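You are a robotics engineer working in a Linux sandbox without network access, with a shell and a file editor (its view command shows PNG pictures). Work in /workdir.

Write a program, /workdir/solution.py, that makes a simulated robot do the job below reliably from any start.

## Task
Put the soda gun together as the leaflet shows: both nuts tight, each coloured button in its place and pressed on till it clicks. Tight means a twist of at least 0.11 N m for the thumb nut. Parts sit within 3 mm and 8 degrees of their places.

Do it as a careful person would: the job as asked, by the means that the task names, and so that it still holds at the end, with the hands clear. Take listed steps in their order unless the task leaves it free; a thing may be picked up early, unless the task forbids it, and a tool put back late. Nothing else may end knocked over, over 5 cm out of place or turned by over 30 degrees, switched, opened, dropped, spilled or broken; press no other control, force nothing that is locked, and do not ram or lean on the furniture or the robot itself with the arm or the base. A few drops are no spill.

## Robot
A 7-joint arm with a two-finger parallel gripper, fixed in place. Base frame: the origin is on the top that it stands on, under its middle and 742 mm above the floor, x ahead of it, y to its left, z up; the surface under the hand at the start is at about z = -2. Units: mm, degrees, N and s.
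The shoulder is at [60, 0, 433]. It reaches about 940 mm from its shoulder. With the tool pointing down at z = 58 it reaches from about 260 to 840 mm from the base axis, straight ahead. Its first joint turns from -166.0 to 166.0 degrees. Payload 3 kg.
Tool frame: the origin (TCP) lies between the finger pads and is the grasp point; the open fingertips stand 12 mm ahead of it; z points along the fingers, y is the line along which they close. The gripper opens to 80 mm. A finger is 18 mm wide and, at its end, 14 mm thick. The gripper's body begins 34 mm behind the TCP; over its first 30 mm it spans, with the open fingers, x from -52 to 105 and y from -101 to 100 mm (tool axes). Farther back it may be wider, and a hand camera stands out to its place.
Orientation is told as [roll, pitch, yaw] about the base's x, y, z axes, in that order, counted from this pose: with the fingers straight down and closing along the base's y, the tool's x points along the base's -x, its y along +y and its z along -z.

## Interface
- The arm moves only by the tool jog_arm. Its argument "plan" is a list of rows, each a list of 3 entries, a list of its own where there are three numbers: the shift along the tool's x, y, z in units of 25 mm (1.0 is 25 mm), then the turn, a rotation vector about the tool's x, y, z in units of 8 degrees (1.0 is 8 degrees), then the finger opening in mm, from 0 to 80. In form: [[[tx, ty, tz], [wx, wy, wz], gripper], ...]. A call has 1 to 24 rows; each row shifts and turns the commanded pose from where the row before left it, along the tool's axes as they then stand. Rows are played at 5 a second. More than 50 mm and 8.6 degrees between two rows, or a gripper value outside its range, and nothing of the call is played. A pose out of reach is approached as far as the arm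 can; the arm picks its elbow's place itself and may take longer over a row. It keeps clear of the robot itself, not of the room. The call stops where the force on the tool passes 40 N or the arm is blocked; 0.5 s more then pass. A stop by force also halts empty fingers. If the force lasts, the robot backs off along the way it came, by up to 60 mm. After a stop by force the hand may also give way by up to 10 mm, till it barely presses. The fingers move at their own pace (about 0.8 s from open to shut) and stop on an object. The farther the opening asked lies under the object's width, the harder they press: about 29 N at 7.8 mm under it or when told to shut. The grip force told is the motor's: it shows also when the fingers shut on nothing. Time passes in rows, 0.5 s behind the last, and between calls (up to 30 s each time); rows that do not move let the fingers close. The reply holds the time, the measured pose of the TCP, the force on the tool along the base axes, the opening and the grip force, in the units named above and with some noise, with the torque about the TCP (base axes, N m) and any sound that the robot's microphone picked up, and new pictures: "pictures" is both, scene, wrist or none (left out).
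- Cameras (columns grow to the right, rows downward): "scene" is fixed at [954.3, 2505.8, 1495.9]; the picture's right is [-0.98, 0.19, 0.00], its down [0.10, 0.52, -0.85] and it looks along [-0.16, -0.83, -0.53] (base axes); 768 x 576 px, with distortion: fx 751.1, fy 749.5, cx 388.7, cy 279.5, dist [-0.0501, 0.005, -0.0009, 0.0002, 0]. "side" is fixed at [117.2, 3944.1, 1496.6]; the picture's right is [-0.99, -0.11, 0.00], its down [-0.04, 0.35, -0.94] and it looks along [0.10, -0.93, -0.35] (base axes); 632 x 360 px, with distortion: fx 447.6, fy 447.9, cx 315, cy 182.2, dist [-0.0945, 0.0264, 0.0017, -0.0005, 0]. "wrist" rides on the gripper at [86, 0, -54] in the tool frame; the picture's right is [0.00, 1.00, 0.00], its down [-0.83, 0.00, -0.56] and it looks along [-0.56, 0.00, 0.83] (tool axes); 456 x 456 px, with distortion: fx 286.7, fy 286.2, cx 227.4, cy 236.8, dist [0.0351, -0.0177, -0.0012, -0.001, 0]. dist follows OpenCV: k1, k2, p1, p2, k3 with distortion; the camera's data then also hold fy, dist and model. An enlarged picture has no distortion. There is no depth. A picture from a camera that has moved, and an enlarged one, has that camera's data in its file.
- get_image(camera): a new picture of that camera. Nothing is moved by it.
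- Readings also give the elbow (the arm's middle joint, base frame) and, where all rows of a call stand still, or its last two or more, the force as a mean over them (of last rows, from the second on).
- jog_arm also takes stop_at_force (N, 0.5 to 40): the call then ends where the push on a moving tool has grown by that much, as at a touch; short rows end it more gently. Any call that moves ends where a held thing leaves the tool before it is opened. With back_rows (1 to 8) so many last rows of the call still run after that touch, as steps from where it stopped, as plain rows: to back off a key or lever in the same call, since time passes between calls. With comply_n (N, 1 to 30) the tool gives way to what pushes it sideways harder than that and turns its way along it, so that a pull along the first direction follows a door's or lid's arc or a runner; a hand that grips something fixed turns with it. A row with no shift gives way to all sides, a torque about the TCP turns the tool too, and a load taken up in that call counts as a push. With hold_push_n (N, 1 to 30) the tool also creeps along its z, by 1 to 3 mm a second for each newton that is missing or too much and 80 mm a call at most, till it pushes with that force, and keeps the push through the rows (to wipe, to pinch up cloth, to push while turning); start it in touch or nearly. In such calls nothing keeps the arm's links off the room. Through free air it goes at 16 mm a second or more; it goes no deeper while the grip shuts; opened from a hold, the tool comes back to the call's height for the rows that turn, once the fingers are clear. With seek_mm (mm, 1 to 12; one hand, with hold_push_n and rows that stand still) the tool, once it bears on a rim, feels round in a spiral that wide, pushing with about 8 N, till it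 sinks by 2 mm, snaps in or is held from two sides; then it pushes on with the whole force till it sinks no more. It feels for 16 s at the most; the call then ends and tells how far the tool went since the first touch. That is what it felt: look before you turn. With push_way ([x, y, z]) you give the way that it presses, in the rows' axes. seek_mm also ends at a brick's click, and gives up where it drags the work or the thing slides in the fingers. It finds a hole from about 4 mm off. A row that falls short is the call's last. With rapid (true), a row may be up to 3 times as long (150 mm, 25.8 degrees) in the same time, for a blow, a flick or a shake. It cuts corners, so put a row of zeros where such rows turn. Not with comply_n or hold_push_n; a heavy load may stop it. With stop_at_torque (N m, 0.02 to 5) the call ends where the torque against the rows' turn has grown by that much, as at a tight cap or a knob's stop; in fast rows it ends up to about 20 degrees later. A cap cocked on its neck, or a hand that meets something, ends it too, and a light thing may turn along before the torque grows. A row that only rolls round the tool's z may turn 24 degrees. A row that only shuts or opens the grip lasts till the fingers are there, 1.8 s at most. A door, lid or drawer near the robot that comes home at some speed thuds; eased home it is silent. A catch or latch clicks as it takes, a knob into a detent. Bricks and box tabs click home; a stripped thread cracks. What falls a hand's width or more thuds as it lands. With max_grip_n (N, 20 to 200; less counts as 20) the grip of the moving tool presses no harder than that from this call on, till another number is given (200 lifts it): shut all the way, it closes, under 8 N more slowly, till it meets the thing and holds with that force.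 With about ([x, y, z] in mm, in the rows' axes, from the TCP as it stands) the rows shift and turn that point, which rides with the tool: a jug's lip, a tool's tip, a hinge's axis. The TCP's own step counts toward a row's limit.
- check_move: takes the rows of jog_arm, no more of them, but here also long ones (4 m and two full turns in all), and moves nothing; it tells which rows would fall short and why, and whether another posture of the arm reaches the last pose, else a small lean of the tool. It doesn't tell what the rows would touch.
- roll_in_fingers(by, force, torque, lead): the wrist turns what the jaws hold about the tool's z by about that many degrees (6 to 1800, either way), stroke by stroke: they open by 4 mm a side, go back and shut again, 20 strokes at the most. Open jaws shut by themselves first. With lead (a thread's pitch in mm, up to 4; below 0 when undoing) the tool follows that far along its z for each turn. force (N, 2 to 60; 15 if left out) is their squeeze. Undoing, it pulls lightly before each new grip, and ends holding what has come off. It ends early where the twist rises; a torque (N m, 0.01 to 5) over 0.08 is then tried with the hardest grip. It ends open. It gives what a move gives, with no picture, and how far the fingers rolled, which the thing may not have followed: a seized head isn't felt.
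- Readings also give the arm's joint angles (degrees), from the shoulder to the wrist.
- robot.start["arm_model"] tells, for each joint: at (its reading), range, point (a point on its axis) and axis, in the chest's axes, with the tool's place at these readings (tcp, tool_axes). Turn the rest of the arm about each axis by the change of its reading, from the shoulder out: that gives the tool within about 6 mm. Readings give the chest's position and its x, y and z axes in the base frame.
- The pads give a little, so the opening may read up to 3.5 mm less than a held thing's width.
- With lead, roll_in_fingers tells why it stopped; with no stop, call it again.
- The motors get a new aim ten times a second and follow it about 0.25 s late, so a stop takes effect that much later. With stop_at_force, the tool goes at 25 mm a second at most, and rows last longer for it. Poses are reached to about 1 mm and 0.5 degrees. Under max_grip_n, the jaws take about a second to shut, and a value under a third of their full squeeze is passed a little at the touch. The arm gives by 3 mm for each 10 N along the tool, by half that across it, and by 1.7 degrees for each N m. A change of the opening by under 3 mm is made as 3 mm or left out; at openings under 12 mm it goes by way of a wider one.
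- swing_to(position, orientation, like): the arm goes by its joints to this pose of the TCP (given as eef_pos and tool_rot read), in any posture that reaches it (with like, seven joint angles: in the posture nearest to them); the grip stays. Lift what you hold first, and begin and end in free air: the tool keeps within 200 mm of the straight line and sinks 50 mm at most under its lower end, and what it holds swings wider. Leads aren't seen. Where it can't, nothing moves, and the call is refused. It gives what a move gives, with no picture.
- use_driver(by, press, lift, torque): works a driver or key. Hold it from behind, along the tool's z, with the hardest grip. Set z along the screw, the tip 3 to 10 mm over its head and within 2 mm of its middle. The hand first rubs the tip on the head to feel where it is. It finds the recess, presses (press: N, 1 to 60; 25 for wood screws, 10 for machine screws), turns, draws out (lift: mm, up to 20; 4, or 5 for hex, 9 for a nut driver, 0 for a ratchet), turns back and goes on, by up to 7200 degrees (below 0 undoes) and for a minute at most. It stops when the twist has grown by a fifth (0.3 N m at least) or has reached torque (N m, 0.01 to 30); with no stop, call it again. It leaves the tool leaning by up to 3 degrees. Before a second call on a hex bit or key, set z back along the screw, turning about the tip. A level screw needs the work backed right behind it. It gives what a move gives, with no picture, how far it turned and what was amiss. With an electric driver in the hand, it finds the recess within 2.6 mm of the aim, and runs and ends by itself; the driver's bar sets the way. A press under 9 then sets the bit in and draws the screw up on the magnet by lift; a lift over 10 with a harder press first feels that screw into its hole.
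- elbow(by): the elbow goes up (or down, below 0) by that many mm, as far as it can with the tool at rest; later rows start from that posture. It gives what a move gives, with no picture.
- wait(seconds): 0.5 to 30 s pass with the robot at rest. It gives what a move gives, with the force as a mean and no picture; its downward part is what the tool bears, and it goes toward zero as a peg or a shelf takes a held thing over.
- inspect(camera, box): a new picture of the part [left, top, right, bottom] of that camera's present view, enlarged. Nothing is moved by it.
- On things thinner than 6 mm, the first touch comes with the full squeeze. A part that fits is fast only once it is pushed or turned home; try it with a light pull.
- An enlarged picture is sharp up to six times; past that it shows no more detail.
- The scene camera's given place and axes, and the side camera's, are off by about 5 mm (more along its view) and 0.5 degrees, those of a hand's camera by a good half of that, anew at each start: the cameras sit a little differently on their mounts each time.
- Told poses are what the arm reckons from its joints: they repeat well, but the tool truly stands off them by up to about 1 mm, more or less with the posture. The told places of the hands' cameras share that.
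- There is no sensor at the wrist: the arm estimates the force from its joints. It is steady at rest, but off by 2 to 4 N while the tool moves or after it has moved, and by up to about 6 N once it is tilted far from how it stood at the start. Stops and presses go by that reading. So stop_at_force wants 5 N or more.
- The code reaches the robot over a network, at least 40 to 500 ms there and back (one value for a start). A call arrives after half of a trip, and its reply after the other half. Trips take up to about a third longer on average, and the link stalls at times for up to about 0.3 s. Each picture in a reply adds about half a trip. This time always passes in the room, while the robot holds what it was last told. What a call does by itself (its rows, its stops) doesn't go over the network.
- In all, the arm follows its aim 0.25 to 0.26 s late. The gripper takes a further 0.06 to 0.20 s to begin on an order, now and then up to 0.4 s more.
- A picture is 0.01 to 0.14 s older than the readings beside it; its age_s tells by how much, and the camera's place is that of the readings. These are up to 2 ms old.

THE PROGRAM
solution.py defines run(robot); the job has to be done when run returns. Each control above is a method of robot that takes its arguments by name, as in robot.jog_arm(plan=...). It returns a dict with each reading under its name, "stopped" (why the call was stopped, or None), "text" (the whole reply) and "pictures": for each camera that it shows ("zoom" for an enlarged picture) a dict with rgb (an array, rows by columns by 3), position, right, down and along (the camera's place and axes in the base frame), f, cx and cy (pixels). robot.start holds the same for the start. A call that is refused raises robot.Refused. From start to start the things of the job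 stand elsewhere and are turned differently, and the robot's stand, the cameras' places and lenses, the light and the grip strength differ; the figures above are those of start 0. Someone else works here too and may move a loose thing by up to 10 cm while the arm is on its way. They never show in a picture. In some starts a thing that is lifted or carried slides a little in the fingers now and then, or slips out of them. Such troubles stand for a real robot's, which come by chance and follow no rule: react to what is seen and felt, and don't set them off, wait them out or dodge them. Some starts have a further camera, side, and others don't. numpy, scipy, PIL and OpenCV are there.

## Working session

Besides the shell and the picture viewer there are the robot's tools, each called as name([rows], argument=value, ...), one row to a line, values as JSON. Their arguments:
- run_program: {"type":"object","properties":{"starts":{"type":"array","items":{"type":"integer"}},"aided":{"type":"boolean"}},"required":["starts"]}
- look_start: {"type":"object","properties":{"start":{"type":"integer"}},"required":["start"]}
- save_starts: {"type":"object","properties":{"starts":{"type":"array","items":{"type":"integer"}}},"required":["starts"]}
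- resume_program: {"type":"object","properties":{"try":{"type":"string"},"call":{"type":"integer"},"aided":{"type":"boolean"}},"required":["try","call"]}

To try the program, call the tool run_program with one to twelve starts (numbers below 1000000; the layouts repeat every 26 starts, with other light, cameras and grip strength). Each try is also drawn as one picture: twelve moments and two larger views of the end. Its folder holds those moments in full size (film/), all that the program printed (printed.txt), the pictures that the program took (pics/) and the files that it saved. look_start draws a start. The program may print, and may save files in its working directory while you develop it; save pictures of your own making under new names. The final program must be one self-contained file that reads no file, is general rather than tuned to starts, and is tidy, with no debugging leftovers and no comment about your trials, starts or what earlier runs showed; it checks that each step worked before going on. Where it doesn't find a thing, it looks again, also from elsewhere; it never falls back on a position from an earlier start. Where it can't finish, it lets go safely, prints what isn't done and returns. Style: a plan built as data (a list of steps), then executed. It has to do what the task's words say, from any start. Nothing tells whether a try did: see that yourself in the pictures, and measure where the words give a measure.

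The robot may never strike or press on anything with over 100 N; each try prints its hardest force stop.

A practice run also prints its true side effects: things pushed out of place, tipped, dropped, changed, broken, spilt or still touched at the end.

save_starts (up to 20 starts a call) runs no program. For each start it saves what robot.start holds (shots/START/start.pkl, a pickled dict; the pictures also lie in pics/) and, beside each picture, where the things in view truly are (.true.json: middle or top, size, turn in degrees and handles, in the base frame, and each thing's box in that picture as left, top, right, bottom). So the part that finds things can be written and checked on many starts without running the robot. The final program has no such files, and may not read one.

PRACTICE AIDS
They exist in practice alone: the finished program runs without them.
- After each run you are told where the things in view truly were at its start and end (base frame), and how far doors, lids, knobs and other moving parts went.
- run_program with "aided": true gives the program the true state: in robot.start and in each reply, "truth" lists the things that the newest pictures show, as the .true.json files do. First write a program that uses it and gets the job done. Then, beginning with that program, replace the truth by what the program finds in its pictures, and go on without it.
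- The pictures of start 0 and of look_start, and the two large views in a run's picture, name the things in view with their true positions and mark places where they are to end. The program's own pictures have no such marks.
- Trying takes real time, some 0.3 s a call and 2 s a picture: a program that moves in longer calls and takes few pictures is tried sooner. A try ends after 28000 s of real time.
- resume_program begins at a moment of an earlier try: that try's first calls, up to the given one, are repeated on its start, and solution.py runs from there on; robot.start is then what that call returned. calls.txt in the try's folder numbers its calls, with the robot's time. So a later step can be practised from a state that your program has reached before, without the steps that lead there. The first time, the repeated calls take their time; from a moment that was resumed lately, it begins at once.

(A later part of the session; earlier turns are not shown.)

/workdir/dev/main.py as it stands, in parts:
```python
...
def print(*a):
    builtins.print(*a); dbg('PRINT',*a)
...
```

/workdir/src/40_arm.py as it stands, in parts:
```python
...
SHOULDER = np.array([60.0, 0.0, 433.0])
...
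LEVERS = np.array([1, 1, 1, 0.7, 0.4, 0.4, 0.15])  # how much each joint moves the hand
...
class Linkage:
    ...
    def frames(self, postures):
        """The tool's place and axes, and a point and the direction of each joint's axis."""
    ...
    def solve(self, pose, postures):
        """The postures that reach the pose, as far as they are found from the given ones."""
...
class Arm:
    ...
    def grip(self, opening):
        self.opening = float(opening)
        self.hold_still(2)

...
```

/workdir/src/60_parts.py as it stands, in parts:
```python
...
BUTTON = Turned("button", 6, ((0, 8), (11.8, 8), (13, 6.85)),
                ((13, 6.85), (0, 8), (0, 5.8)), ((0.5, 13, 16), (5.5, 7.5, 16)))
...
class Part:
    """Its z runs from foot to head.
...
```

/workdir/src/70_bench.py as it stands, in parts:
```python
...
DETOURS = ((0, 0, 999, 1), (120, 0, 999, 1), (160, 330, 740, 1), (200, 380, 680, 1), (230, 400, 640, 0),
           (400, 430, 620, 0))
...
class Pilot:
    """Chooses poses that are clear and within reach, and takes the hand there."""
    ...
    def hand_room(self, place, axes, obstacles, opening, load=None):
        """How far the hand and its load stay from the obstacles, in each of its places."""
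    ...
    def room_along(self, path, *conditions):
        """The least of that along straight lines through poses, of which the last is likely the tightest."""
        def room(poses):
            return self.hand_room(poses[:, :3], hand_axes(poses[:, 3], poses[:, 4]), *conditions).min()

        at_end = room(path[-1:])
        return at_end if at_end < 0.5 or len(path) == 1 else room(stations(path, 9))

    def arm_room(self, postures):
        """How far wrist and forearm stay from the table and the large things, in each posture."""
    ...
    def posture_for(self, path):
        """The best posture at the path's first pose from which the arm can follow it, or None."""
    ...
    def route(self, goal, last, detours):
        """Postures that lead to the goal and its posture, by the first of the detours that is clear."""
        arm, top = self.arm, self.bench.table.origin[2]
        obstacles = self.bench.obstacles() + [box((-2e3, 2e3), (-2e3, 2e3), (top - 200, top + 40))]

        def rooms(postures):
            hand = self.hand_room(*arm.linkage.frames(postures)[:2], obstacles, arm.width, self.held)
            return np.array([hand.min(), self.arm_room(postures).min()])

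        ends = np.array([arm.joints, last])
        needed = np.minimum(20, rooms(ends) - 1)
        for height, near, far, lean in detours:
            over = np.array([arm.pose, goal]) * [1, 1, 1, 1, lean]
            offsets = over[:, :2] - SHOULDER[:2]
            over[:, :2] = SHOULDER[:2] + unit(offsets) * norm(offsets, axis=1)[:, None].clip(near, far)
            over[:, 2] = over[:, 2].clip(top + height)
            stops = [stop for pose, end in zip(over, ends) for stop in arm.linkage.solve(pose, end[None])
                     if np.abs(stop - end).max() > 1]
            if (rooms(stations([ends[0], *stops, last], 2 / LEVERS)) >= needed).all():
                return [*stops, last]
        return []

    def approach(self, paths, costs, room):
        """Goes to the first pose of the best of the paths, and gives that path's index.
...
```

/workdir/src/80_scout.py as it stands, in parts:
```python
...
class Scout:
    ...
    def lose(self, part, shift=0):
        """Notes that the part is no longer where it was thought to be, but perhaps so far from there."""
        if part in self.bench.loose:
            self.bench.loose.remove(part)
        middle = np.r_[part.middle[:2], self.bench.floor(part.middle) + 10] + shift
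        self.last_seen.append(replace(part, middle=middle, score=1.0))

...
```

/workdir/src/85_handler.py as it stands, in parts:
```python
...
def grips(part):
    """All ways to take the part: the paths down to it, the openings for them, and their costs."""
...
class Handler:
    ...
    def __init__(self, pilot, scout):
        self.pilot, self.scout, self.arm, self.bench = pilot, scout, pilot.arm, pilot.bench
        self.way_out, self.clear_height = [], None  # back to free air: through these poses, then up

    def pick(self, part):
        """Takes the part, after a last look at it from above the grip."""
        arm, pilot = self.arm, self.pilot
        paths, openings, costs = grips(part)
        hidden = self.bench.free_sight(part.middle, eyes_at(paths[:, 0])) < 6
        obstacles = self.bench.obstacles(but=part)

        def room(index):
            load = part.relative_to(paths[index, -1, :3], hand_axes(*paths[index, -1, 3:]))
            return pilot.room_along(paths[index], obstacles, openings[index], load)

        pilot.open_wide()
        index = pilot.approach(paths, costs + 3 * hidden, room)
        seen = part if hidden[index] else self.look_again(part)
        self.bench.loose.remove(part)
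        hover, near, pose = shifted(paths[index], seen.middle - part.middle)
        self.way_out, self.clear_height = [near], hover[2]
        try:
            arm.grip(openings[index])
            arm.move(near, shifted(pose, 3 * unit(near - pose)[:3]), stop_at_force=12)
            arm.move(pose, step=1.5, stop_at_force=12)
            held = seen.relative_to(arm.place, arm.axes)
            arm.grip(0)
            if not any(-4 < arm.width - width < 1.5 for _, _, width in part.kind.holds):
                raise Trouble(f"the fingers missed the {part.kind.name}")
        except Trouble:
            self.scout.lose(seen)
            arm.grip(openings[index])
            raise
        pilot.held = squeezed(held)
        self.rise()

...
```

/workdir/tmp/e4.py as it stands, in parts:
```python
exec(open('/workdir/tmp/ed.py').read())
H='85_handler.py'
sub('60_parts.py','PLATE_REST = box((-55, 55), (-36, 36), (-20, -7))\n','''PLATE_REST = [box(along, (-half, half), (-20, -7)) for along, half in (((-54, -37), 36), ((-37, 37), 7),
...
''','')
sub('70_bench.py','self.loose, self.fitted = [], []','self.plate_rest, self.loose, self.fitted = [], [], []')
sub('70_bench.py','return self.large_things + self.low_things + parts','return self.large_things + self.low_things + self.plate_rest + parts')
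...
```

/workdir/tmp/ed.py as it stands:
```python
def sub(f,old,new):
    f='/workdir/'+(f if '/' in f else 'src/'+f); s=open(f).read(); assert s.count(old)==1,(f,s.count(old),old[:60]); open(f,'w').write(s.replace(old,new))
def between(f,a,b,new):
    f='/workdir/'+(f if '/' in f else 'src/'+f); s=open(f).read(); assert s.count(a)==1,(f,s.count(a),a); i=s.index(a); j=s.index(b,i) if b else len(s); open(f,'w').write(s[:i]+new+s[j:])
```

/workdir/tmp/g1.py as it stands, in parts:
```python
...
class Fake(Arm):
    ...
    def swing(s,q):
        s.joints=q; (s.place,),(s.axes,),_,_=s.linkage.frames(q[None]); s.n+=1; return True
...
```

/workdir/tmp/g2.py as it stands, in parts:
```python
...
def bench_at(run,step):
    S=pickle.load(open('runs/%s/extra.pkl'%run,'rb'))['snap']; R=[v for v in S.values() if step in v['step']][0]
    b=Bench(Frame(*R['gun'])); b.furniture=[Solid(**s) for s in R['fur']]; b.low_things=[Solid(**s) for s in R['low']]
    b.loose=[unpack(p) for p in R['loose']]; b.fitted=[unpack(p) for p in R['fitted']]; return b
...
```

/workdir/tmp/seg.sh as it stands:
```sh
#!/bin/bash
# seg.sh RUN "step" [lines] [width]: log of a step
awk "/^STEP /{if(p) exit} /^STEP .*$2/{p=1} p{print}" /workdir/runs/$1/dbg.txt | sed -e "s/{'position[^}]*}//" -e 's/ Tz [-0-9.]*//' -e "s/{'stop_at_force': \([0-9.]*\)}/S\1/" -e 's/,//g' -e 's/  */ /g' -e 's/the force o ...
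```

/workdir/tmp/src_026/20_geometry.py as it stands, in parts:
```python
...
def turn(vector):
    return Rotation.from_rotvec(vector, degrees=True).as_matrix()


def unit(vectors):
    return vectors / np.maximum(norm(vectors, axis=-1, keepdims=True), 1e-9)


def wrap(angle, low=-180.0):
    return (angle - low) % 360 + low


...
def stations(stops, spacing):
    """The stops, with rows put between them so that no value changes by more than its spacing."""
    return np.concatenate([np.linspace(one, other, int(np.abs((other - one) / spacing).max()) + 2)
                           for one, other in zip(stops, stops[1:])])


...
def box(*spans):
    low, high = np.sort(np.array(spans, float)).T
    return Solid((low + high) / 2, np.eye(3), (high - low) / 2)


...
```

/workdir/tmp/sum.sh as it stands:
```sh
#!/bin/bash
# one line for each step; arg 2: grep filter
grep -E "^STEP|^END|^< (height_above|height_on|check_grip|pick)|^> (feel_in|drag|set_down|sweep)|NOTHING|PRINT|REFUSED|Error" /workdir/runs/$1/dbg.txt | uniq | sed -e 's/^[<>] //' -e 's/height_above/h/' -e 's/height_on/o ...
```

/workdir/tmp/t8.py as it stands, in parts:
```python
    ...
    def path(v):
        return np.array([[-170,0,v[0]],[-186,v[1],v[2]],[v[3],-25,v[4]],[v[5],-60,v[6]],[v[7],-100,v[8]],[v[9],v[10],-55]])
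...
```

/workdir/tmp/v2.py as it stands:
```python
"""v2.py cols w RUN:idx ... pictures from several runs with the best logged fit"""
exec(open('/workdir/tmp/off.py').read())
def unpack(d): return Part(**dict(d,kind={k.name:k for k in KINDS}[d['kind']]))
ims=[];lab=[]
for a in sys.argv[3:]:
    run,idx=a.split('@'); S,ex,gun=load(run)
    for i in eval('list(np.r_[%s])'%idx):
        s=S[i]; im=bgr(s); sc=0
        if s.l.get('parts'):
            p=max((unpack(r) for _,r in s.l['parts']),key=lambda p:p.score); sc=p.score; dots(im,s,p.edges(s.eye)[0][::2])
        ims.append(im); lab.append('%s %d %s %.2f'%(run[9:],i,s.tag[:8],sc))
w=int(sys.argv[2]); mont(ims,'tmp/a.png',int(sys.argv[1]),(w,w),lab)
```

```bash
cd /workdir && cat > tmp/g4.py <<'E'
LIB=1; exec(open('/workdir/tmp/g2.py').read())
b=bench_at('032_start213','on the green'); b.loose=[]
arm=Fake(start); arm.swing(np.array([3.8, 29.9, -0.4, 169.9, -0.8, -19.8, -35.5])); arm.width=14.9
print(arm.pose, b.gun)
pilot=Pilot(arm,b); pilot.held=Part(BUTTON,np.array([-0.6,0.2,8.7]),turn(180*X))
goal=np.r_[b.gun.origin+[0,0,80],0,0]; last=pilot.posture_for(goal[None]); print(last)
top=b.table.origin[2]
obstacles = b.obstacles() + [box((-2e3, 2e3), (-2e3, 2e3), (top - 200, top + 40))]
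def rooms(postures):
    hand = pilot.hand_room(*arm.linkage.frames(postures)[:2], obstacles, arm.width, pilot.held)
    return np.array([hand, pilot.arm_room(postures)])
ends=np.array([arm.joints,last]); print(rooms(ends))
for height, near, far, lean in DETOURS:
    over = np.array([arm.pose, goal]) * [1, 1, 1, 1, lean]
    offsets = over[:, :2] - SHOULDER[:2]
    over[:, :2] = SHOULDER[:2] + unit(offsets) * norm(offsets, axis=1)[:, None].clip(near, far)
    over[:, 2] = over[:, 2].clip(top + height)
    stops = [stop for pose, end in zip(over, ends) for stop in arm.linkage.solve(pose, end[None]) if np.abs(stop - end).max() > 1]
    st=stations([ends[0], *stops, last], 2 / LEVERS); r=rooms(st); print(height,np.round(stops),r.min(1),r.argmin(1),len(st),arm.linkage.frames(st[r.argmin(1)])[0])
E
python3 tmp/g4.py
```

```text
[324.26  16.78  69.55  39.7   -0.05] Frame(origin=array([460.92, 212.59,  70.16]), yaw=46.5166098912444)
[ 27.95  19.2   -0.   145.03  -0.    15.78  27.94]
[[17.18 28.  ]
 [42.   42.  ]]
0 [] [ 2.63 42.  ] [1 0] 14 [[338.79  26.73  70.76]
 [324.26  16.78  69.55]]
120 [] [ 2.63 42.  ] [1 0] 14 [[338.79  26.73  70.76]
 [324.26  16.78  69.55]]
160 [[  3.   6.   0. 167.  -0.   7. -36.]
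 [ 28.  17.  -0. 145.  -0.  17.  28.]] [15.43 42.  ] [1 0] 29 [[331.05  17.28  75.66]
 [324.26  16.78  69.55]]
200 [[  2.   2.   1. 160.  -0.  18. -36.]
 [ 28.  11.  -0. 146.  -0.  23.  28.]] [13.34 42.  ] [1 0] 35 [[334.49  17.58  75.35]
 [324.26  16.78  69.55]]
230 [[  3.  -1.   1. 156.   0.  25. -36.]
 [ 28.   6.  -0. 146.  -0.  28.  28.]] [12.89 42.  ] [1 0] 39 [[335.21  17.49  75.11]
 [324.26  16.78  69.55]]
400 [[  2. -18.   2. 143.   1.  55. -37.]
 [ 28. -14.   0. 139.   0.  55.  28.]] [12.02 42.  ] [1 0] 59 [[336.71  17.57  74.9 ]
 [324.26  16.78  69.55]]
```

```bash
cd /workdir && python3 - <<'E'
import sys; sys.path.insert(0,'tmp')
from ed import *
sub('70_bench.py',"""        needed = np.minimum(20, rooms(ends) - 1)
        for height, near, far, lean in detours:
""","""        ample = np.minimum(20, rooms(ends) - 1)
        for needed, (height, near, far, lean) in product((ample, ample - np.abs(ample) / 2), detours):
""")
E
bash tmp/seg.sh 032_start222 "valve 6" 75 170
```

```text
STEP put in valve 6 call 467 real 1687
> pick valve+0 [280.3 71.1 -62.9] s0.61
 #468 684.6 swing_to [709.3 363.1 71.5] [0.2 -14.8 34.2] F [-0.8 -0.2 -1.2] w 79.4 0.0 q [27 61 1 83 0 20 -6]
 #469 check every row is in reach
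> look_again valve+0 [280.3 71.1 -62.9] s0.61
 #471 pic 110 look_again
< look_again valve+0 [279.8 70.8 -62.9] s0.58
 #472 687.4 jog2 g51 [710.1 363.5 72.0] [0.1 -14.9 33.9] F [-1.7 -0.4 -1.1] w 50.5 0.0 q [27 61 1 83 0 20 -6]
 #473 690.0 jog2 g51 S12 [709.6 363.2 20.2] [0.1 -14.9 33.9] F [0.4 -0.2 -2.2] w 50.5 0.4 q [28 68 1 77 0 18 -6]
 #474 691.2 jog3 g51 S12 [709.4 363.3 16.9] [0.1 -14.9 34.4] F [-0.3 1.4 -0.7] w 50.5 0.0 q [27 69 1 77 0 18 -6]
 #475 692.6 jog2 g0 [709.7 363.2 17.2] [0.0 -14.9 34.4] F [-0.3 0.6 -0.8] w 18.6 24.9 q [27 69 1 77 0 18 -6]
 #476 694.0 jog2 g51 [709.7 363.2 17.1] [0.0 -14.9 34.4] F [-0.2 0.5 -1.2] w 50.5 0.1 q [27 69 1 77 0 18 -6]
PRINT put in valve 6: the fingers missed the valve
> recover
 #477 695.0 jog2 g51 [709.7 363.2 17.1] [0.0 -14.9 34.4] F [-0.2 0.4 -1.2] w 50.5 0.1 q [27 69 1 77 0 18 -6]
 #478 696.8 jog6 g51 [708.7 363.0 71.4] [0.0 -15.0 33.9] F [0.1 -0.7 -3.8] w 50.5 0.1 q [27 60 1 84 0 20 -5]
> examine valve+0 [279.8 70.8 -60. ] s1.00
 #479 698.1 jog2 g80 [708.8 363.1 71.4] [0.0 -15.0 33.9] F [0.1 -0.7 -3.7] w 79.4 0.1 q [27 60 1 83 0 20 -5]
 #480 699.5 swing_to [689.6 356.7 98.5] [0.1 -0.2 30.1] F [0.5 0.8 -2.0] w 79.4 0.0 q [29 58 0 78 0 42 -1]
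 #482 pic 111 examine
 #483 703.3 swing_to [701.0 351.9 98.7] [0.2 0.0 105.0] F [0.2 0.9 -1.1] w 79.4 0.0 q [27 59 1 75 -2 45 -75]
 #485 pic 112 examine
< examine valve+0 [280.6 75. -63.1] s0.55 [136. 131. 137.]
> pick valve+0 [280.6 75. -63.1] s0.55
 #486 709.7 swing_to [710.2 367.7 71.9] [0.2 -14.9 34.8] F [0.9 -0.3 -0.5] w 79.4 0.1 q [27 61 1 82 0 21 -7]
 #487 check every row is in reach
> look_again valve+0 [280.6 75. -63.1] s0.55
 #489 pic 113 look_again
< look_again valve+0 [280.3 75.1 -63.1] s0.58
 #490 712.2 jog2 g51 [710.2 367.5 71.8] [0.2 -14.9 35.0] F [0.9 -0.4 -0.5] w 50.5 0.1 q [27 61 1 82 0 21 -7]
 #491 714.9 jog2 g51 S12 [709.3 367.6 19.5] [0.2 -14.9 35.0] F [-0.3 -0.7 -1.1] w 50.5 0.1 q [28 69 1 76 0 19 -7]
 #492 715.9 jog2 g51 S12 [709.7 367.5 17.2] [0.2 -14.9 35.0] F [-0.3 -0.5 -0.1] w 50.5 0.2 q [28 69 1 76 0 19 -7]
 #493 717.2 jog2 g0 [709.7 367.5 17.2] [0.2 -14.9 35.0] F [-0.2 -0.6 0.0] w 18.4 25.3 q [28 69 1 76 0 19 -7]
 #494 718.6 jog2 g51 [709.7 367.5 17.2] [0.2 -14.9 35.0] F [-0.3 -0.6 0.0] w 51.3 0.0 q [28 69 1 76 0 19 -7]
PRINT put in valve 6: the fingers missed the valve
> recover
 #495 719.6 jog2 g51 [709.7 367.5 17.2] [0.2 -14.9 35.0] F [-0.3 -0.5 -0.1] w 51.3 0.1 q [28 69 1 76 0 19 -7]
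 #496 721.4 jog6 g51 [708.9 367.8 71.3] [-0.2 -15.0 35.0] F [-0.1 0.1 -3.7] w 51.3 0.0 q [28 61 1 83 0 20 -6]
> examine valve+0 [280.3 75.1 -60. ] s1.00
 #497 722.8 jog2 g80 [709.0 367.8 71.7] [-0.2 -15.0 35.0] F [-0.4 1.0 -2.1] w 79.9 0.1 q [28 61 1 83 0 20 -6]
 #498 724.1 swing_to [689.3 360.9 98.0] [0.1 0.2 29.9] F [0.7 -0.3 -0.8] w 79.9 0.1 q [30 58 0 77 1 43 0]
 #500 pic 114 examine
 #501 727.9 swing_to [701.2 356.2 98.4] [0.1 0.2 104.9] F [-1.5 2.0 -0.2] w 79.9 0.1 q [28 60 1 74 -1 45 -74]
 #503 pic 115 examine
< examine valve+0 [280.3 77.3 -63.2] s0.53 [144. 137. 145.]
> pick valve+0 [280.3 77.3 -63.2] s0.53
 #504 734.3 swing_to [709.1 370.8 71.8] [0.1 -15.2 35.9] F [-1.5 -0.5 -2.7] w 79.9 0.0 q [28 61 1 82 2 20 -9]
 #505 check every row is in reach
> look_again valve+0 [280.3 77.3 -63.2] s0.53
 #507 pic 116 look_again
< look_again valve+0 [280.1 77.2 -63.2] s0.58
 #508 736.8 jog2 g51 [709.2 370.6 71.8] [0.0 -15.2 36.1] F [-1.5 -0.5 -2.7] w 51.0 0.1 q [28 61 1 82 2 20 -9]
 #509 739.5 jog2 g51 S12 [708.6 370.2 19.5] [0.0 -15.2 36.1] F [0.6 1.5 -0.7] w 51.0 0.1 q [28 69 1 76 2 19 -9]
 #510 740.6 jog3 g51 S12 [709.1 370.5 16.9] [0.0 -15.2 36.1] F [-0.3 0.0 0.7] w 51.0 0.1 q [28 69 1 76 2 19 -9]
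 #511 742.0 jog2 g0 [709.0 370.4 16.7] [0.0 -15.2 36.1] F [-0.4 -0.1 0.8] w 18.6 24.8 q [28 69 1 76 2 19 -9]
 #512 743.2 jog2 g51 [709.0 370.4 16.7] [0.0 -15.2 36.1] F [-0.4 0.0 0.8] w 50.5 0.0 q [28 69 1 76 2 19 -9]
PRINT put in valve 6: the fingers missed the valve
> recover
 #513 744.2 jog2 g51 [708.9 370.4 16.7] [0.0 -15.2 36.1] F [-0.4 -0.1 0.7] w 50.5 0.0 q [28 69 1 76 2 19 -9]
 #514 746.0 jog6 g51 [708.6 370.4 71.4] [0.1 -14.8 36.1] F [-0.3 1.6 -0.9] w 50.5 0.1 q [28 61 1 82 2 21 -8]
> examine valve+0 [280.1 77.2 -60. ] s1.00
 #515 747.4 jog2 g80 [708.7 370.5 71.6] [0.1 -14.8 36.1] F [-0.3 1.6 -0.8] w 79.9 0.1 q [28 61 1 82 2 21 -8]
 #516 748.7 swing_to [689.3 362.6 98.7] [-0.1 -0.2 30.3] F [0.1 -0.4 -2.9] w 79.9 0.0 q [30 58 0 77 0 43 0]
 #518 pic 117 examine
 #519 752.5 swing_to [701.2 358.1 98.0] [0.0 0.0 105.0] F [-0.7 0.5 -1.1] w 79.9 0.0 q [28 60 1 74 -1 45 -75]
 #521 pic 118 examine
< examine valve+0 [279.4 77.1 -62.9] s0.59 [146. 140. 147.]
> pick valve+0 [279.4 77.1 -62.9] s0.59
 #522 758.8 swing_to [708.4 370.2 72.1] [-0.2 -15.1 37.5] F [-0.6 0.6 -1.7] w 79.9 0.1 q [28 61 1 83 2 20 -10]
 #523 check every row is in reach
> look_again valve+0 [279.4 77.1 -62.9] s0.59
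 #525 pic 119 look_again
< look_again valve+0 [279. 76.9 -62.9] s0.57
 #526 761.3 jog2 g51 [708.4 370.1 71.9] [-0.2 -15.1 37.7] F [-0.6 0.6 -1.7] w 51.0 0.0 q [28 61 1 83 2 20 -10]
 #527 764.0 jog2 g51 S12 [707.8 369.7 19.9] [-0.2 -15.1 37.7] F [-0.8 1.1 -2.2] w 51.0 0.0 q [28 68 1 77 1 19 -10]
```

```bash
cd /workdir && bash tmp/sum.sh 032_start237 . 500 | tail -3;  grep -nE "^< examine|^> drag|^> pick" runs/032_start237/dbg.txt | tail -24
```

```text
 valve 5 #546;sweep ;examine NOTHING;sweep ;pk [ 1.9 0. 16.4] 15;cg [ 2.3 0.1 16.6] 14;h 8.3;on 0.6 s0.67;
 valve 6 #708;sweep ;drag valve+0 [145.4 -11.7 -63.4] s0.55;PRINT valve 6: valve had to be drawn clear first;drag valve+0 [144.2 -13.8 -63.4] s0.53;PRINT valve 6: valve had to be drawn clear first;drag valve+0 [144.3 -13.6 -63.5] s0.52;PRINT valve 6: valve had to be drawn clear first;drag valve+0 [144.4 -13.8 -63.3] s0.52;PRINT valve 6: valve had to be drawn clear first;drag valve+0 [144.3 -13.7 -63.2] s0.50;PRINT valve 6: valve had to be drawn clear first;drag valve+0 [144.4 -13.7 -63.6] s0.50;

855:< examine NOTHING
866:< examine NOTHING
875:> pick valve+1 [ 68.  -36.3 -49. ] s0.44
1003:< examine valve+0 [145.4 -11.7 -63.4] s0.55 [172. 176. 191.]
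1004:> pick valve+0 [145.4 -11.7 -63.4] s0.55
1005:> drag valve+0 [145.4 -11.7 -63.4] s0.55
1027:< examine valve+0 [144.2 -13.8 -63.4] s0.53 [162. 165. 178.]
1028:> pick valve+0 [144.2 -13.8 -63.4] s0.53
1029:> drag valve+0 [144.2 -13.8 -63.4] s0.53
1054:< examine valve+0 [144.3 -13.6 -63.5] s0.52 [163. 165. 179.]
1055:> pick valve+0 [144.3 -13.6 -63.5] s0.52
1056:> drag valve+0 [144.3 -13.6 -63.5] s0.52
1081:< examine valve+0 [144.4 -13.8 -63.3] s0.52 [161. 164. 176.]
1082:> pick valve+0 [144.4 -13.8 -63.3] s0.52
1083:> drag valve+0 [144.4 -13.8 -63.3] s0.52
1108:< examine valve+0 [144.3 -13.7 -63.2] s0.50 [167. 169. 183.]
1109:> pick valve+0 [144.3 -13.7 -63.2] s0.50
1110:> drag valve+0 [144.3 -13.7 -63.2] s0.50
1134:< examine valve+0 [144.4 -13.7 -63.6] s0.50 [162. 163. 174.]
1135:> pick valve+0 [144.4 -13.7 -63.6] s0.50
1136:> drag valve+0 [144.4 -13.7 -63.6] s0.50
1160:< examine valve+0 [145.5 -19.  -63.3] s0.51 [168. 172. 184.]
1161:> pick valve+0 [145.5 -19.  -63.3] s0.51
1162:> drag valve+0 [145.5 -19.  -63.3] s0.51
```

```bash
cd /workdir && sed -n '1003,1054p' runs/032_start237/dbg.txt | sed -e "s/{'position[^}]*}//" -e 's/ Tz [-0-9.]*//' -e 's/,//g' | grep -v " wait " | cut -c1-190; python3 tmp/v2.py 4 380 032_start222@110,111 032_start237@$(sed -n '1003,1027p' runs/032_start237/dbg.txt | grep -o 'pic [0-9]*' | cut -d' ' -f2 | paste -sd,)
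```

```text
< examine valve+0 [145.4 -11.7 -63.4] s0.55 [172. 176. 191.]
> pick valve+0 [145.4 -11.7 -63.4] s0.55
> drag valve+0 [145.4 -11.7 -63.4] s0.55
   #795 1183.2 jog2 g0  [294.6 227.2 119.0] [0.0 -20.0 -150.1] F [-0.5 -0.6 0.7] w 0.0 30.0 q [37 17 4 153 6 28 -173]
   #796 1188.2 swing_to  [226.4 189.0 119.3] [0.1 0.2 -30.2] F [-1.1 -0.6 3.1] w 0.0 30.0 q [45 20 17 155 126 -7 -34]
   #797 1189.5 swing_to  [226.3 189.0 79.0] [-0.1 0.1 -30.3] F [0.1 -1.2 1.2] w 0.0 29.8 q [65 28 -1 152 132 0 -37]
   #798 check every row is in reach
   #799 1192.0 jog2 g0 {'stop_at_force': 12} [226.5 189.3 33.2] [-0.1 0.1 -30.3] F [-1.1 -0.7 1.2] w 0.0 29.6 q [72 38 -8 147 137 7 -41]
   #800 1196.0 jog24 g0 {'stop_at_force': 5} [226.4 189.6 24.2] [-0.1 0.1 -30.2] F [0.2 -0.5 1.6] w 0.0 29.9 q [73 40 -8 146 138 8 -41] stopped in row 17: the force on the tool changed by as
   #801 1199.6 jog15 g0 {'stop_at_force': 20} [235.4 232.2 23.0] [-0.1 0.0 -30.2] F [-0.9 -1.0 0.6] w 0.0 30.5 q [68 41 -2 140 132 2 -35]
   #802 1201.4 jog6 g0  [235.7 232.7 79.0] [-0.1 0.0 -30.2] F [-1.0 -0.3 0.5] w 0.0 30.4 q [55 30 9 145 125 -6 -31]
PRINT put in valve 6: the valve had to be drawn clear first
> recover
   #803 1202.3 jog2 g0  [235.9 232.7 79.7] [-0.1 0.1 -30.2] F [-1.1 -0.1 0.1] w 0.0 30.3 q [55 30 10 146 125 -6 -31]
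> examine valve+0 [141.1 -33.3 -60. ] s1.00
   #804 1204.5 jog2 g80  [235.7 232.5 79.4] [0.3 -0.1 -30.0] F [-0.7 -0.1 1.4] w 79.8 0.2 q [57 30 8 146 126 -5 -31]
   #805 1206.0 swing_to  [235.9 232.3 118.6] [0.1 -0.4 -29.9] F [-0.6 0.0 2.3] w 79.8 0.0 q [38 25 27 148 124 -14 -32]
   #806 1210.1 swing_to  [298.9 248.7 122.4] [0.1 -20.1 -150.0] F [-0.9 -0.4 0.5] w 79.8 0.0 q [37 18 6 150 5 30 -170]
   #808 pic 211 examine
   #809 1216.0 swing_to  [231.1 239.2 90.4] [-0.1 30.0 75.2] F [0.5 -1.0 0.6] w 79.8 0.0 q [63 23 -5 151 -11 34 -6]
   #811 pic 212 examine
  refine 2 valve+0 [144.2 -13.8 -63.4] s0.53 d [-0.58  0.59  0.13]
< examine valve+0 [144.2 -13.8 -63.4] s0.53 [162. 165. 178.]
> pick valve+0 [144.2 -13.8 -63.4] s0.53
> drag valve+0 [144.2 -13.8 -63.4] s0.53
   #812 1229.4 jog2 g0  [230.8 238.8 90.3] [0.0 30.0 74.7] F [0.4 -0.9 0.4] w 0.0 28.1 q [63 23 -5 151 -11 34 -5]
   #813 1231.3 swing_to  [230.9 238.3 118.5] [0.0 30.0 74.7] F [-1.2 -1.6 -0.7] w 0.0 27.7 q [63 18 -5 153 -11 38 -6]
   #814 1233.7 swing_to  [245.3 296.3 110.7] [11.3 10.3 24.8] F [-1.5 -1.0 0.1] w 0.0 27.4 q [52 19 8 154 57 14 -20]
   #815 1236.0 swing_to  [227.6 191.2 119.4] [0.0 -0.2 -30.0] F [0.3 0.1 1.0] w 0.0 27.0 q [46 20 17 156 121 -7 -28]
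   #816 1237.3 swing_to  [226.9 191.6 78.7] [-0.1 0.0 -30.0] F [-0.6 -1.0 0.1] w 0.0 27.6 q [65 28 0 151 131 0 -36]
   #817 check every row is in reach
   #818 1239.8 jog2 g0 {'stop_at_force': 12} [227.7 191.4 32.9] [-0.1 0.0 -30.0] F [-0.2 0.1 1.6] w 0.0 27.3 q [72 38 -8 147 136 7 -40]
   #819 1243.9 jog24 g0 {'stop_at_force': 5} [228.1 191.5 23.9] [-0.1 0.0 -30.0] F [0.1 -0.4 2.6] w 0.0 27.7 q [73 40 -8 145 137 8 -40] stopped in row 17: the force on the tool changed by as
   #820 1247.5 jog15 g0 {'stop_at_force': 20} [237.3 234.2 22.8] [-0.1 0.0 -29.9] F [-0.7 -0.8 1.1] w 0.0 28.0 q [68 41 -2 140 131 1 -34]
   #821 1249.3 jog6 g0  [236.5 234.6 79.1] [0.0 0.0 -29.9] F [-0.8 -1.2 0.4] w 0.0 27.1 q [56 30 10 145 124 -6 -30]
PRINT put in valve 6: the valve had to be drawn clear first
> recover
   #822 1250.2 jog2 g0  [236.6 234.4 78.9] [0.0 0.0 -30.0] F [-0.8 -1.2 0.6] w 0.0 27.9 q [56 30 10 145 124 -6 -30]
> examine valve+0 [140.  -35.4 -60. ] s1.00
   #823 1252.0 jog2 g80  [236.6 234.4 78.8] [0.0 0.0 -30.0] F [-0.8 -1.3 0.6] w 79.5 0.0 q [56 30 10 145 124 -6 -30]
   #824 1253.5 swing_to  [236.3 234.5 119.2] [0.1 -0.2 -29.9] F [-1.2 -0.8 0.2] w 79.5 0.0 q [36 25 28 148 123 -14 -32]
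   #825 1257.4 swing_to  [335.6 236.5 186.7] [0.0 -10.1 -164.9] F [-1.9 -0.9 0.6] w 79.5 0.0 q [28 4 11 156 6 28 -161]
   #827 pic 213 examine
   #828 1263.1 swing_to  [232.3 240.7 90.0] [0.0 29.8 75.0] F [-0.2 0.4 1.2] w 79.5 0.0 q [63 24 -5 151 -11 34 -6]
   #830 pic 214 examine
  refine 2 valve+0 [144.3 -13.6 -63.5] s0.52 d [-0.82 -1.63  0.01]
  refine 2 button+0 [151.6 -22.2 -62.8] s0.38 d [-0.95 -0.94 -0.78]
< examine valve+0 [144.3 -13.6 -63.5] s0.52 [163. 165. 179.]
```

View /workdir/tmp/a.png

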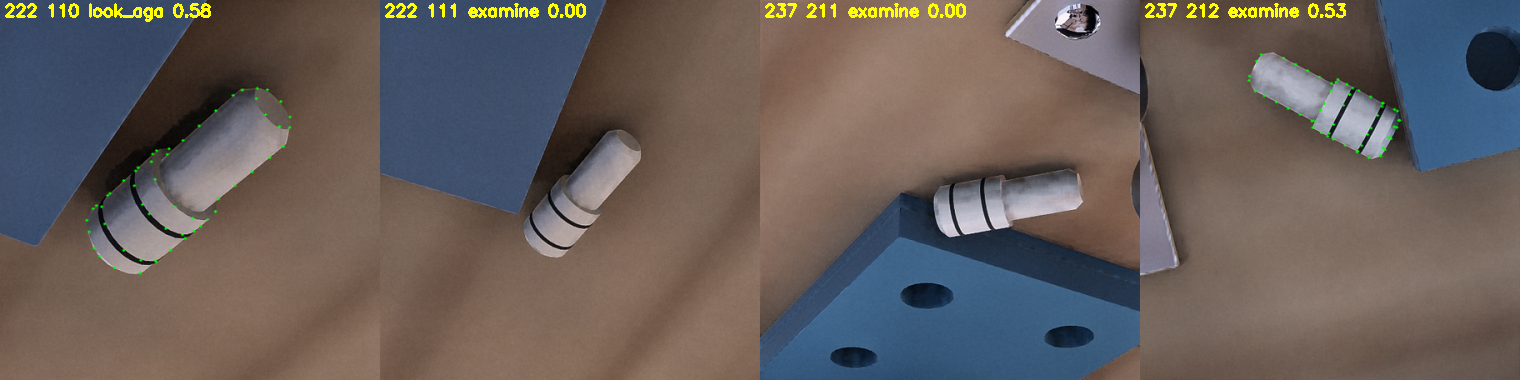

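```bash
cd /workdir && python3 - <<'E'
import sys; sys.path.insert(0,'tmp')
from ed import *
f='85_handler.py'
sub(f,"""        self.way_out, self.clear_height = [], None  # back to free air: through these poses, then up
""","""        self.way_out, self.clear_height = [], None  # back to free air: through these poses, then up
        self.attempts = np.zeros((0, 5))  # the poses at which grips missed and drags ended

    def repeats(self, poses, distance, angle):
        \"\"\"How many of the earlier attempts were within that distance and angle of each pose.\"\"\"
        gaps = poses[:, None] - self.attempts
        turns = np.abs(wrap(2 * gaps[..., 3])) / 2
        return ((norm(gaps[..., :3], axis=2) <= distance) & (turns <= angle)).sum(1)
""")
sub(f,"""        paths, openings, costs = grips(part)
        hidden""","""        paths, openings, costs = grips(part)
        costs[self.repeats(paths[:, -1], 20, 12) > 1] = np.inf
        hidden""")
sub(f,"""            self.scout.lose(seen)
            arm.grip""","""            self.attempts = np.r_[self.attempts, [pose]]
            self.scout.lose(seen)
            arm.grip""")
sub(f,"""        arm.grip(0)
        index = self.pilot.approach(paths, costs, lambda index: self.pilot.room_along(paths[index], obstacles, 0))
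        hover, pose, _ = paths[index]
""","""        arm.grip(0)
        index = self.pilot.approach(paths, costs + 15 * self.repeats(paths[:, -1], 25, 90),
                                    lambda index: self.pilot.room_along(paths[index], obstacles, 0))
        hover, pose, end = paths[index]
        self.attempts = np.r_[self.attempts, [end]]
""")
E
cat src/*.py > /tmp/s.py; awk '{print length}' /tmp/s.py | sort -n | awk '$1>100' | uniq -c; python3 -m pycodestyle --version 2>&1 | head -1; python3 -m black --version 2>&1 | head -1
```

```text
     12 101
     11 102
     12 103
      7 104
      5 105
      4 106
      6 107
      3 108
      3 109
      1 110
      6 111
      2 112
      2 113
      2 114
      1 115
      1 117
python3.13: No module named pycodestyle
python3.13: No module named black
```

```bash
cd /workdir && cp -r src tmp/src_before_wrap && awk 'length>100{print FILENAME":"FNR":"$0}' src/*.py | sed 's/^src\///'
```

```text
30_camera.py:88:        return np.concatenate([((shot.pixels(model(trial, shot)[0]) - place) * normal).sum(1) / scale
40_arm.py:28:    return poses_for(target, CAMERA_PLACE + np.multiply.outer(distance, CAMERA_AXES[:, 2]), yaw, tilt)
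40_arm.py:46:    fold = np.arccos(((span ** 2 + FOREARM ** 2 - UPPER_ARM ** 2) / (2 * span * FOREARM)).clip(-1, 1))
40_arm.py:68:        for angles, point, axis in zip((postures - model["at"]).T, model["point"], unit(model["axis"])):
40_arm.py:97:        seeds = [[way - elbow, 30, elbow, 125, wrist, 30, wrap(way - pose[3] - wrist, self.low[6] - 15)]
40_arm.py:119:        """Keeps a reply's readings. aim: where the call should have ended, if nothing stopped it."""
40_arm.py:140:            count = int(max(norm(end[:3] - start[:3]) / step, norm(end[3:] - start[3:]) / swing)) + 1
40_arm.py:175:        """Goes to these joint angles, in legs that are nearly straight; tells whether the robot would."""
40_arm.py:187:        reply = self.robot.swing_to(position=place.tolist(), orientation=angles.tolist(), like=joints.tolist())
40_arm.py:203:        self.note(self.robot.jog_arm(plan=[[[0, 0, 0], [0, 0, angle / count / 8], self.opening]] * count))
40_arm.py:221:            middle = np.clip([self.lens["cx"], self.lens["cy"]] + scale * seen[:2], half, size - half)
60_parts.py:27:        return [(low, high, radius) for (low, radius), (high, _) in zip(self.profile, self.profile[1:])
60_parts.py:32:        return [rod(-self.height / 2 * Z, (min(high + 2.5, self.height) - self.height / 2) * Z, radius)
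60_parts.py:70:                   *(circle(stud + 3 * Z, 3.3, 8) for stud in STUDS), rectangle(-68, 68, -26, 26, 3, 8)])
60_parts.py:79:NUT = Turned("thumb nut", 2, ((0, 7.8), (2, 7.8), (2.1, 5.7), (7.9, 5.7), (8, 9.3), (17.5, 9.3), (19, 8.55)),
60_parts.py:84:PLATE_REST = [box(along, (-half, half), (-20, -7)) for along, half in (((-54, -37), 36), ((-37, 37), 7),
60_parts.py:137:        """The edges that show from the eye; like: a nearby pose that decides which ones those are."""
60_parts.py:192:    views = [(area.local(shot.eye), edge_field(flattened(shot, grid)), shot.shows(grid)) for shot in shots]
60_parts.py:222:                found.append(shape.moved(area.at([xs[column + x], ys[row + y], rise]), turn(area.yaw * Z)))
60_parts.py:237:    field = edge_field(sample(cv2.GaussianBlur(shot.rgb, (0, 0), max(0.45 * step, 0.5)), grid, cv2.INTER_CUBIC))
60_parts.py:238:    around = sliding_window_view(field, (2 * reach + 1,) * 2)[cells[:, 1] - reach, cells[:, 0] - reach]
60_parts.py:262:    return replace(part, score=sum(slide(part, shot).score for shot in shots) / max(sum(weights), 1))
60_parts.py:295:    """Solids round the leaflet and what is kept beside it, from its foot: where wood meets paper."""
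60_parts.py:299:    colours = sum(flattened(shot, grid).clip(1) * (seen[..., None] + 1e-3) for shot, seen in zip(shots, shown))
60_parts.py:304:        rows = np.arange(len(ys))[:, None] + np.round(xs * np.tan(np.radians(angle)) / 1.5).astype(int)
60_parts.py:316:    return foot.solids([sheet, box(ends, (-230, -100), (0, 305)), box((last, 700), (-230, -50), (0, 120))])
60_parts.py:320:    """The valve stand, a broad blue patch, as a list of one solid; an empty list if there is none."""
60_parts.py:328:        patches = cv2.morphologyEx(patches, change, cv2.getStructuringElement(cv2.MORPH_ELLIPSE, (size, size)))
60_parts.py:330:    return [Solid(grid[round(y), round(x)] - 7 * Z, turn((table.yaw + angle) * Z), np.array([*size, 5]) + 2)
70_bench.py:5:DETOURS = ((0, 0, 999, 1), (120, 0, 999, 1), (160, 330, 740, 1), (200, 380, 680, 1), (230, 400, 640, 0),
70_bench.py:51:        parts = [solid for part in self.loose + self.fitted if part is not but for solid in part.solids]
70_bench.py:59:        """How far the lines of sight from the eyes to the point stay from all that could hide it."""
70_bench.py:91:        """The least of that along straight lines through poses, of which the last is likely the tightest."""
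70_bench.py:93:            return self.hand_room(poses[:, :3], hand_axes(poses[:, 3], poses[:, 4]), *conditions).min()
70_bench.py:101:        links = np.concatenate([np.linspace(place - 137 * axes[..., 2], place - 247 * axes[..., 2], 4),
70_bench.py:103:                                [pivots[:, 5] + 45 * hinges[:, 5], pivots[:, 5] - 45 * hinges[:, 5]]])
70_bench.py:120:        """Postures that lead to the goal and its posture, by the first of the detours that is clear."""
70_bench.py:125:            hand = self.hand_room(*arm.linkage.frames(postures)[:2], obstacles, arm.width, self.held)
70_bench.py:130:        for needed, (height, near, far, lean) in product((ample, ample - np.abs(ample) / 2), detours):
70_bench.py:133:            over[:, :2] = SHOULDER[:2] + unit(offsets) * norm(offsets, axis=1)[:, None].clip(near, far)
70_bench.py:135:            stops = [stop for pose, end in zip(over, ends) for stop in arm.linkage.solve(pose, end[None])
70_bench.py:161:            stops = [] if posture is None else self.route(path[0], posture, DETOURS[refusals % len(DETOURS):])
70_bench.py:178:        farther, yaws, tilts = choices((0, 60, 130, 230), range(0, 360, 15), (-20, -10, 0, 10, 20, 30))
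70_bench.py:182:        costs = farther / 100 + np.abs(tilts) / 15 + (18 - self.bench.free_sight(point, eyes)).clip(0) / 2
80_scout.py:9:    """Tiles to be pictured: their middles in the table's frame, their half size, and from how far."""
80_scout.py:17:BY_THE_GUN = Search([(x * side - 60, 45 * side, 0) for side in (1, -1) for x in (-110, 0, 110)], (60, 50), 230)
80_scout.py:53:        pilot.visit(view_poses(gun.origin, distances, way + yaws, tilts), [0.1, 0.3, 0.4] @ np.abs(changes))
80_scout.py:85:                aim = point + 10 * Z + unit(offset) * (np.clip(norm(offset), 200, 830) - norm(offset))
80_scout.py:87:                    shots.append(self.pilot.look(aim, max(search.half) + 30, search.distance, shots, way * side))
80_scout.py:89:                for part in recognise(shots, Frame(point, table.yaw), search.half, self.bench.missing(), self.bench)]
80_scout.py:92:        """Looks closely from two sides, or three in doubt; notes and tells whether a part is there."""
80_scout.py:96:            shots.append(self.pilot.look(guess.middle, 38 + guess.kind.radius, 165 + guess.kind.radius, shots))
80_scout.py:122:        """Searches for the parts that are missing: where they were, round there, then everywhere."""
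80_scout.py:125:        nearby = Search([self.bench.table.local(part.middle) * [1, 1, 0] for part in lost], (130, 130), 380)
80_scout.py:131:        """Notes that the part is no longer where it was thought to be, but perhaps so far from there."""
80_scout.py:143:        gaps = norm(hue([part.colour for part in buttons])[:, None] - hue(list(COLOURS.values())), axis=2)
80_scout.py:145:                if list(COLOURS)[name] == colour and gaps[index, name] < 0.65 and index < len(parts)]
85_handler.py:5:WAYS_OUT = np.array([(0, 25), (22, 22), (35, 4)])  # first backward and upward by these, then straight up
85_handler.py:7:LEAN_COSTS = ((-180, 60), (-128, 36), (-48, 30), (-38, 6), (-28, 0), (55, 0), (75, 8), (85, 30), (152, 30),
85_handler.py:39:        range(len(kind.holds)), range(len(headings)), range(len(WAYS_OUT)), GRIP_TILTS, asides, (18, 7)
85_handler.py:45:        tips[:, 2] -= aside * (forward @ part.axis) + width / 2 * np.abs(heading(yaws + 90) @ part.axis)
85_handler.py:53:    paths = np.stack([shifted(poses, back + LIFT * Z), shifted(poses, back + np.outer(upward, Z)), poses], 1)
85_handler.py:54:    costs = (3 * hold + np.abs(tilts) / 8 + np.abs(aside) / 2 + 1.5 * way + 1.5 * (margin < 10) + 3 * skews
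85_handler.py:115:        """Low for short shifts that give the fingers room; infinite where the part would hit something."""
85_handler.py:121:            rooms = self.pilot.hand_room(poses[:, :3] + shift, hand_axes(*poses[:, 3:].T), obstacles, openings[0])
85_handler.py:127:        """Draws a part that cannot be gripped toward open ground, with the shut fingers on its top."""
85_handler.py:133:        shifts, costs = shifts[which], self.drag_costs(part, shifts)[which] + np.hypot(aside, beside) / 4
85_handler.py:169:            slid = refine(slide(part.nudged(np.r_[still, lean * closing]), shot, 12), [shot], freedom, (0.7, 0.4))
85_handler.py:185:        """Lowers the held part: quickly till it is free mm above the target, then feeling its way."""
85_handler.py:217:        height = max(abs(up @ held.axis) * held.kind.height / 2 + norm(np.cross(up, held.axis)) * held.kind.radius,
85_handler.py:223:        costs = ((70 - free).clip(0) / 8 + (170 - clearance(spots + 70 * Z, self.bench.large_things, 170)) / 12
85_handler.py:224:                 + np.hypot(xs, ys) / 150 + np.abs(norm((spots - SHOULDER)[:, :2], axis=1) - 480) / 70)
90_fitter.py:13:    caught: below which it is surely in or on its seat. rest: the most that is left once it is let go.
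90_fitter.py:35:    """The actions that the plan is made of. Each raises Trouble unless it is seen to have worked."""
90_fitter.py:62:            shots.append(self.pilot.look(top, radius, 170, shots) if shots else self.pilot.snapshot(top, radius))
90_fitter.py:64:            seen = likeliest(slide(part.moved(lift * Z, np.eye(3)), shots[-1], 2, toward) for lift in (0, 3, 6))
90_fitter.py:72:        parts.sort(key=lambda part: -clearance(part.middle + 15 * Z, self.bench.obstacles(but=part)))
90_fitter.py:142:        """Turns the nut on with the hardest grip till the fingers slip, and then tries its twist."""
```

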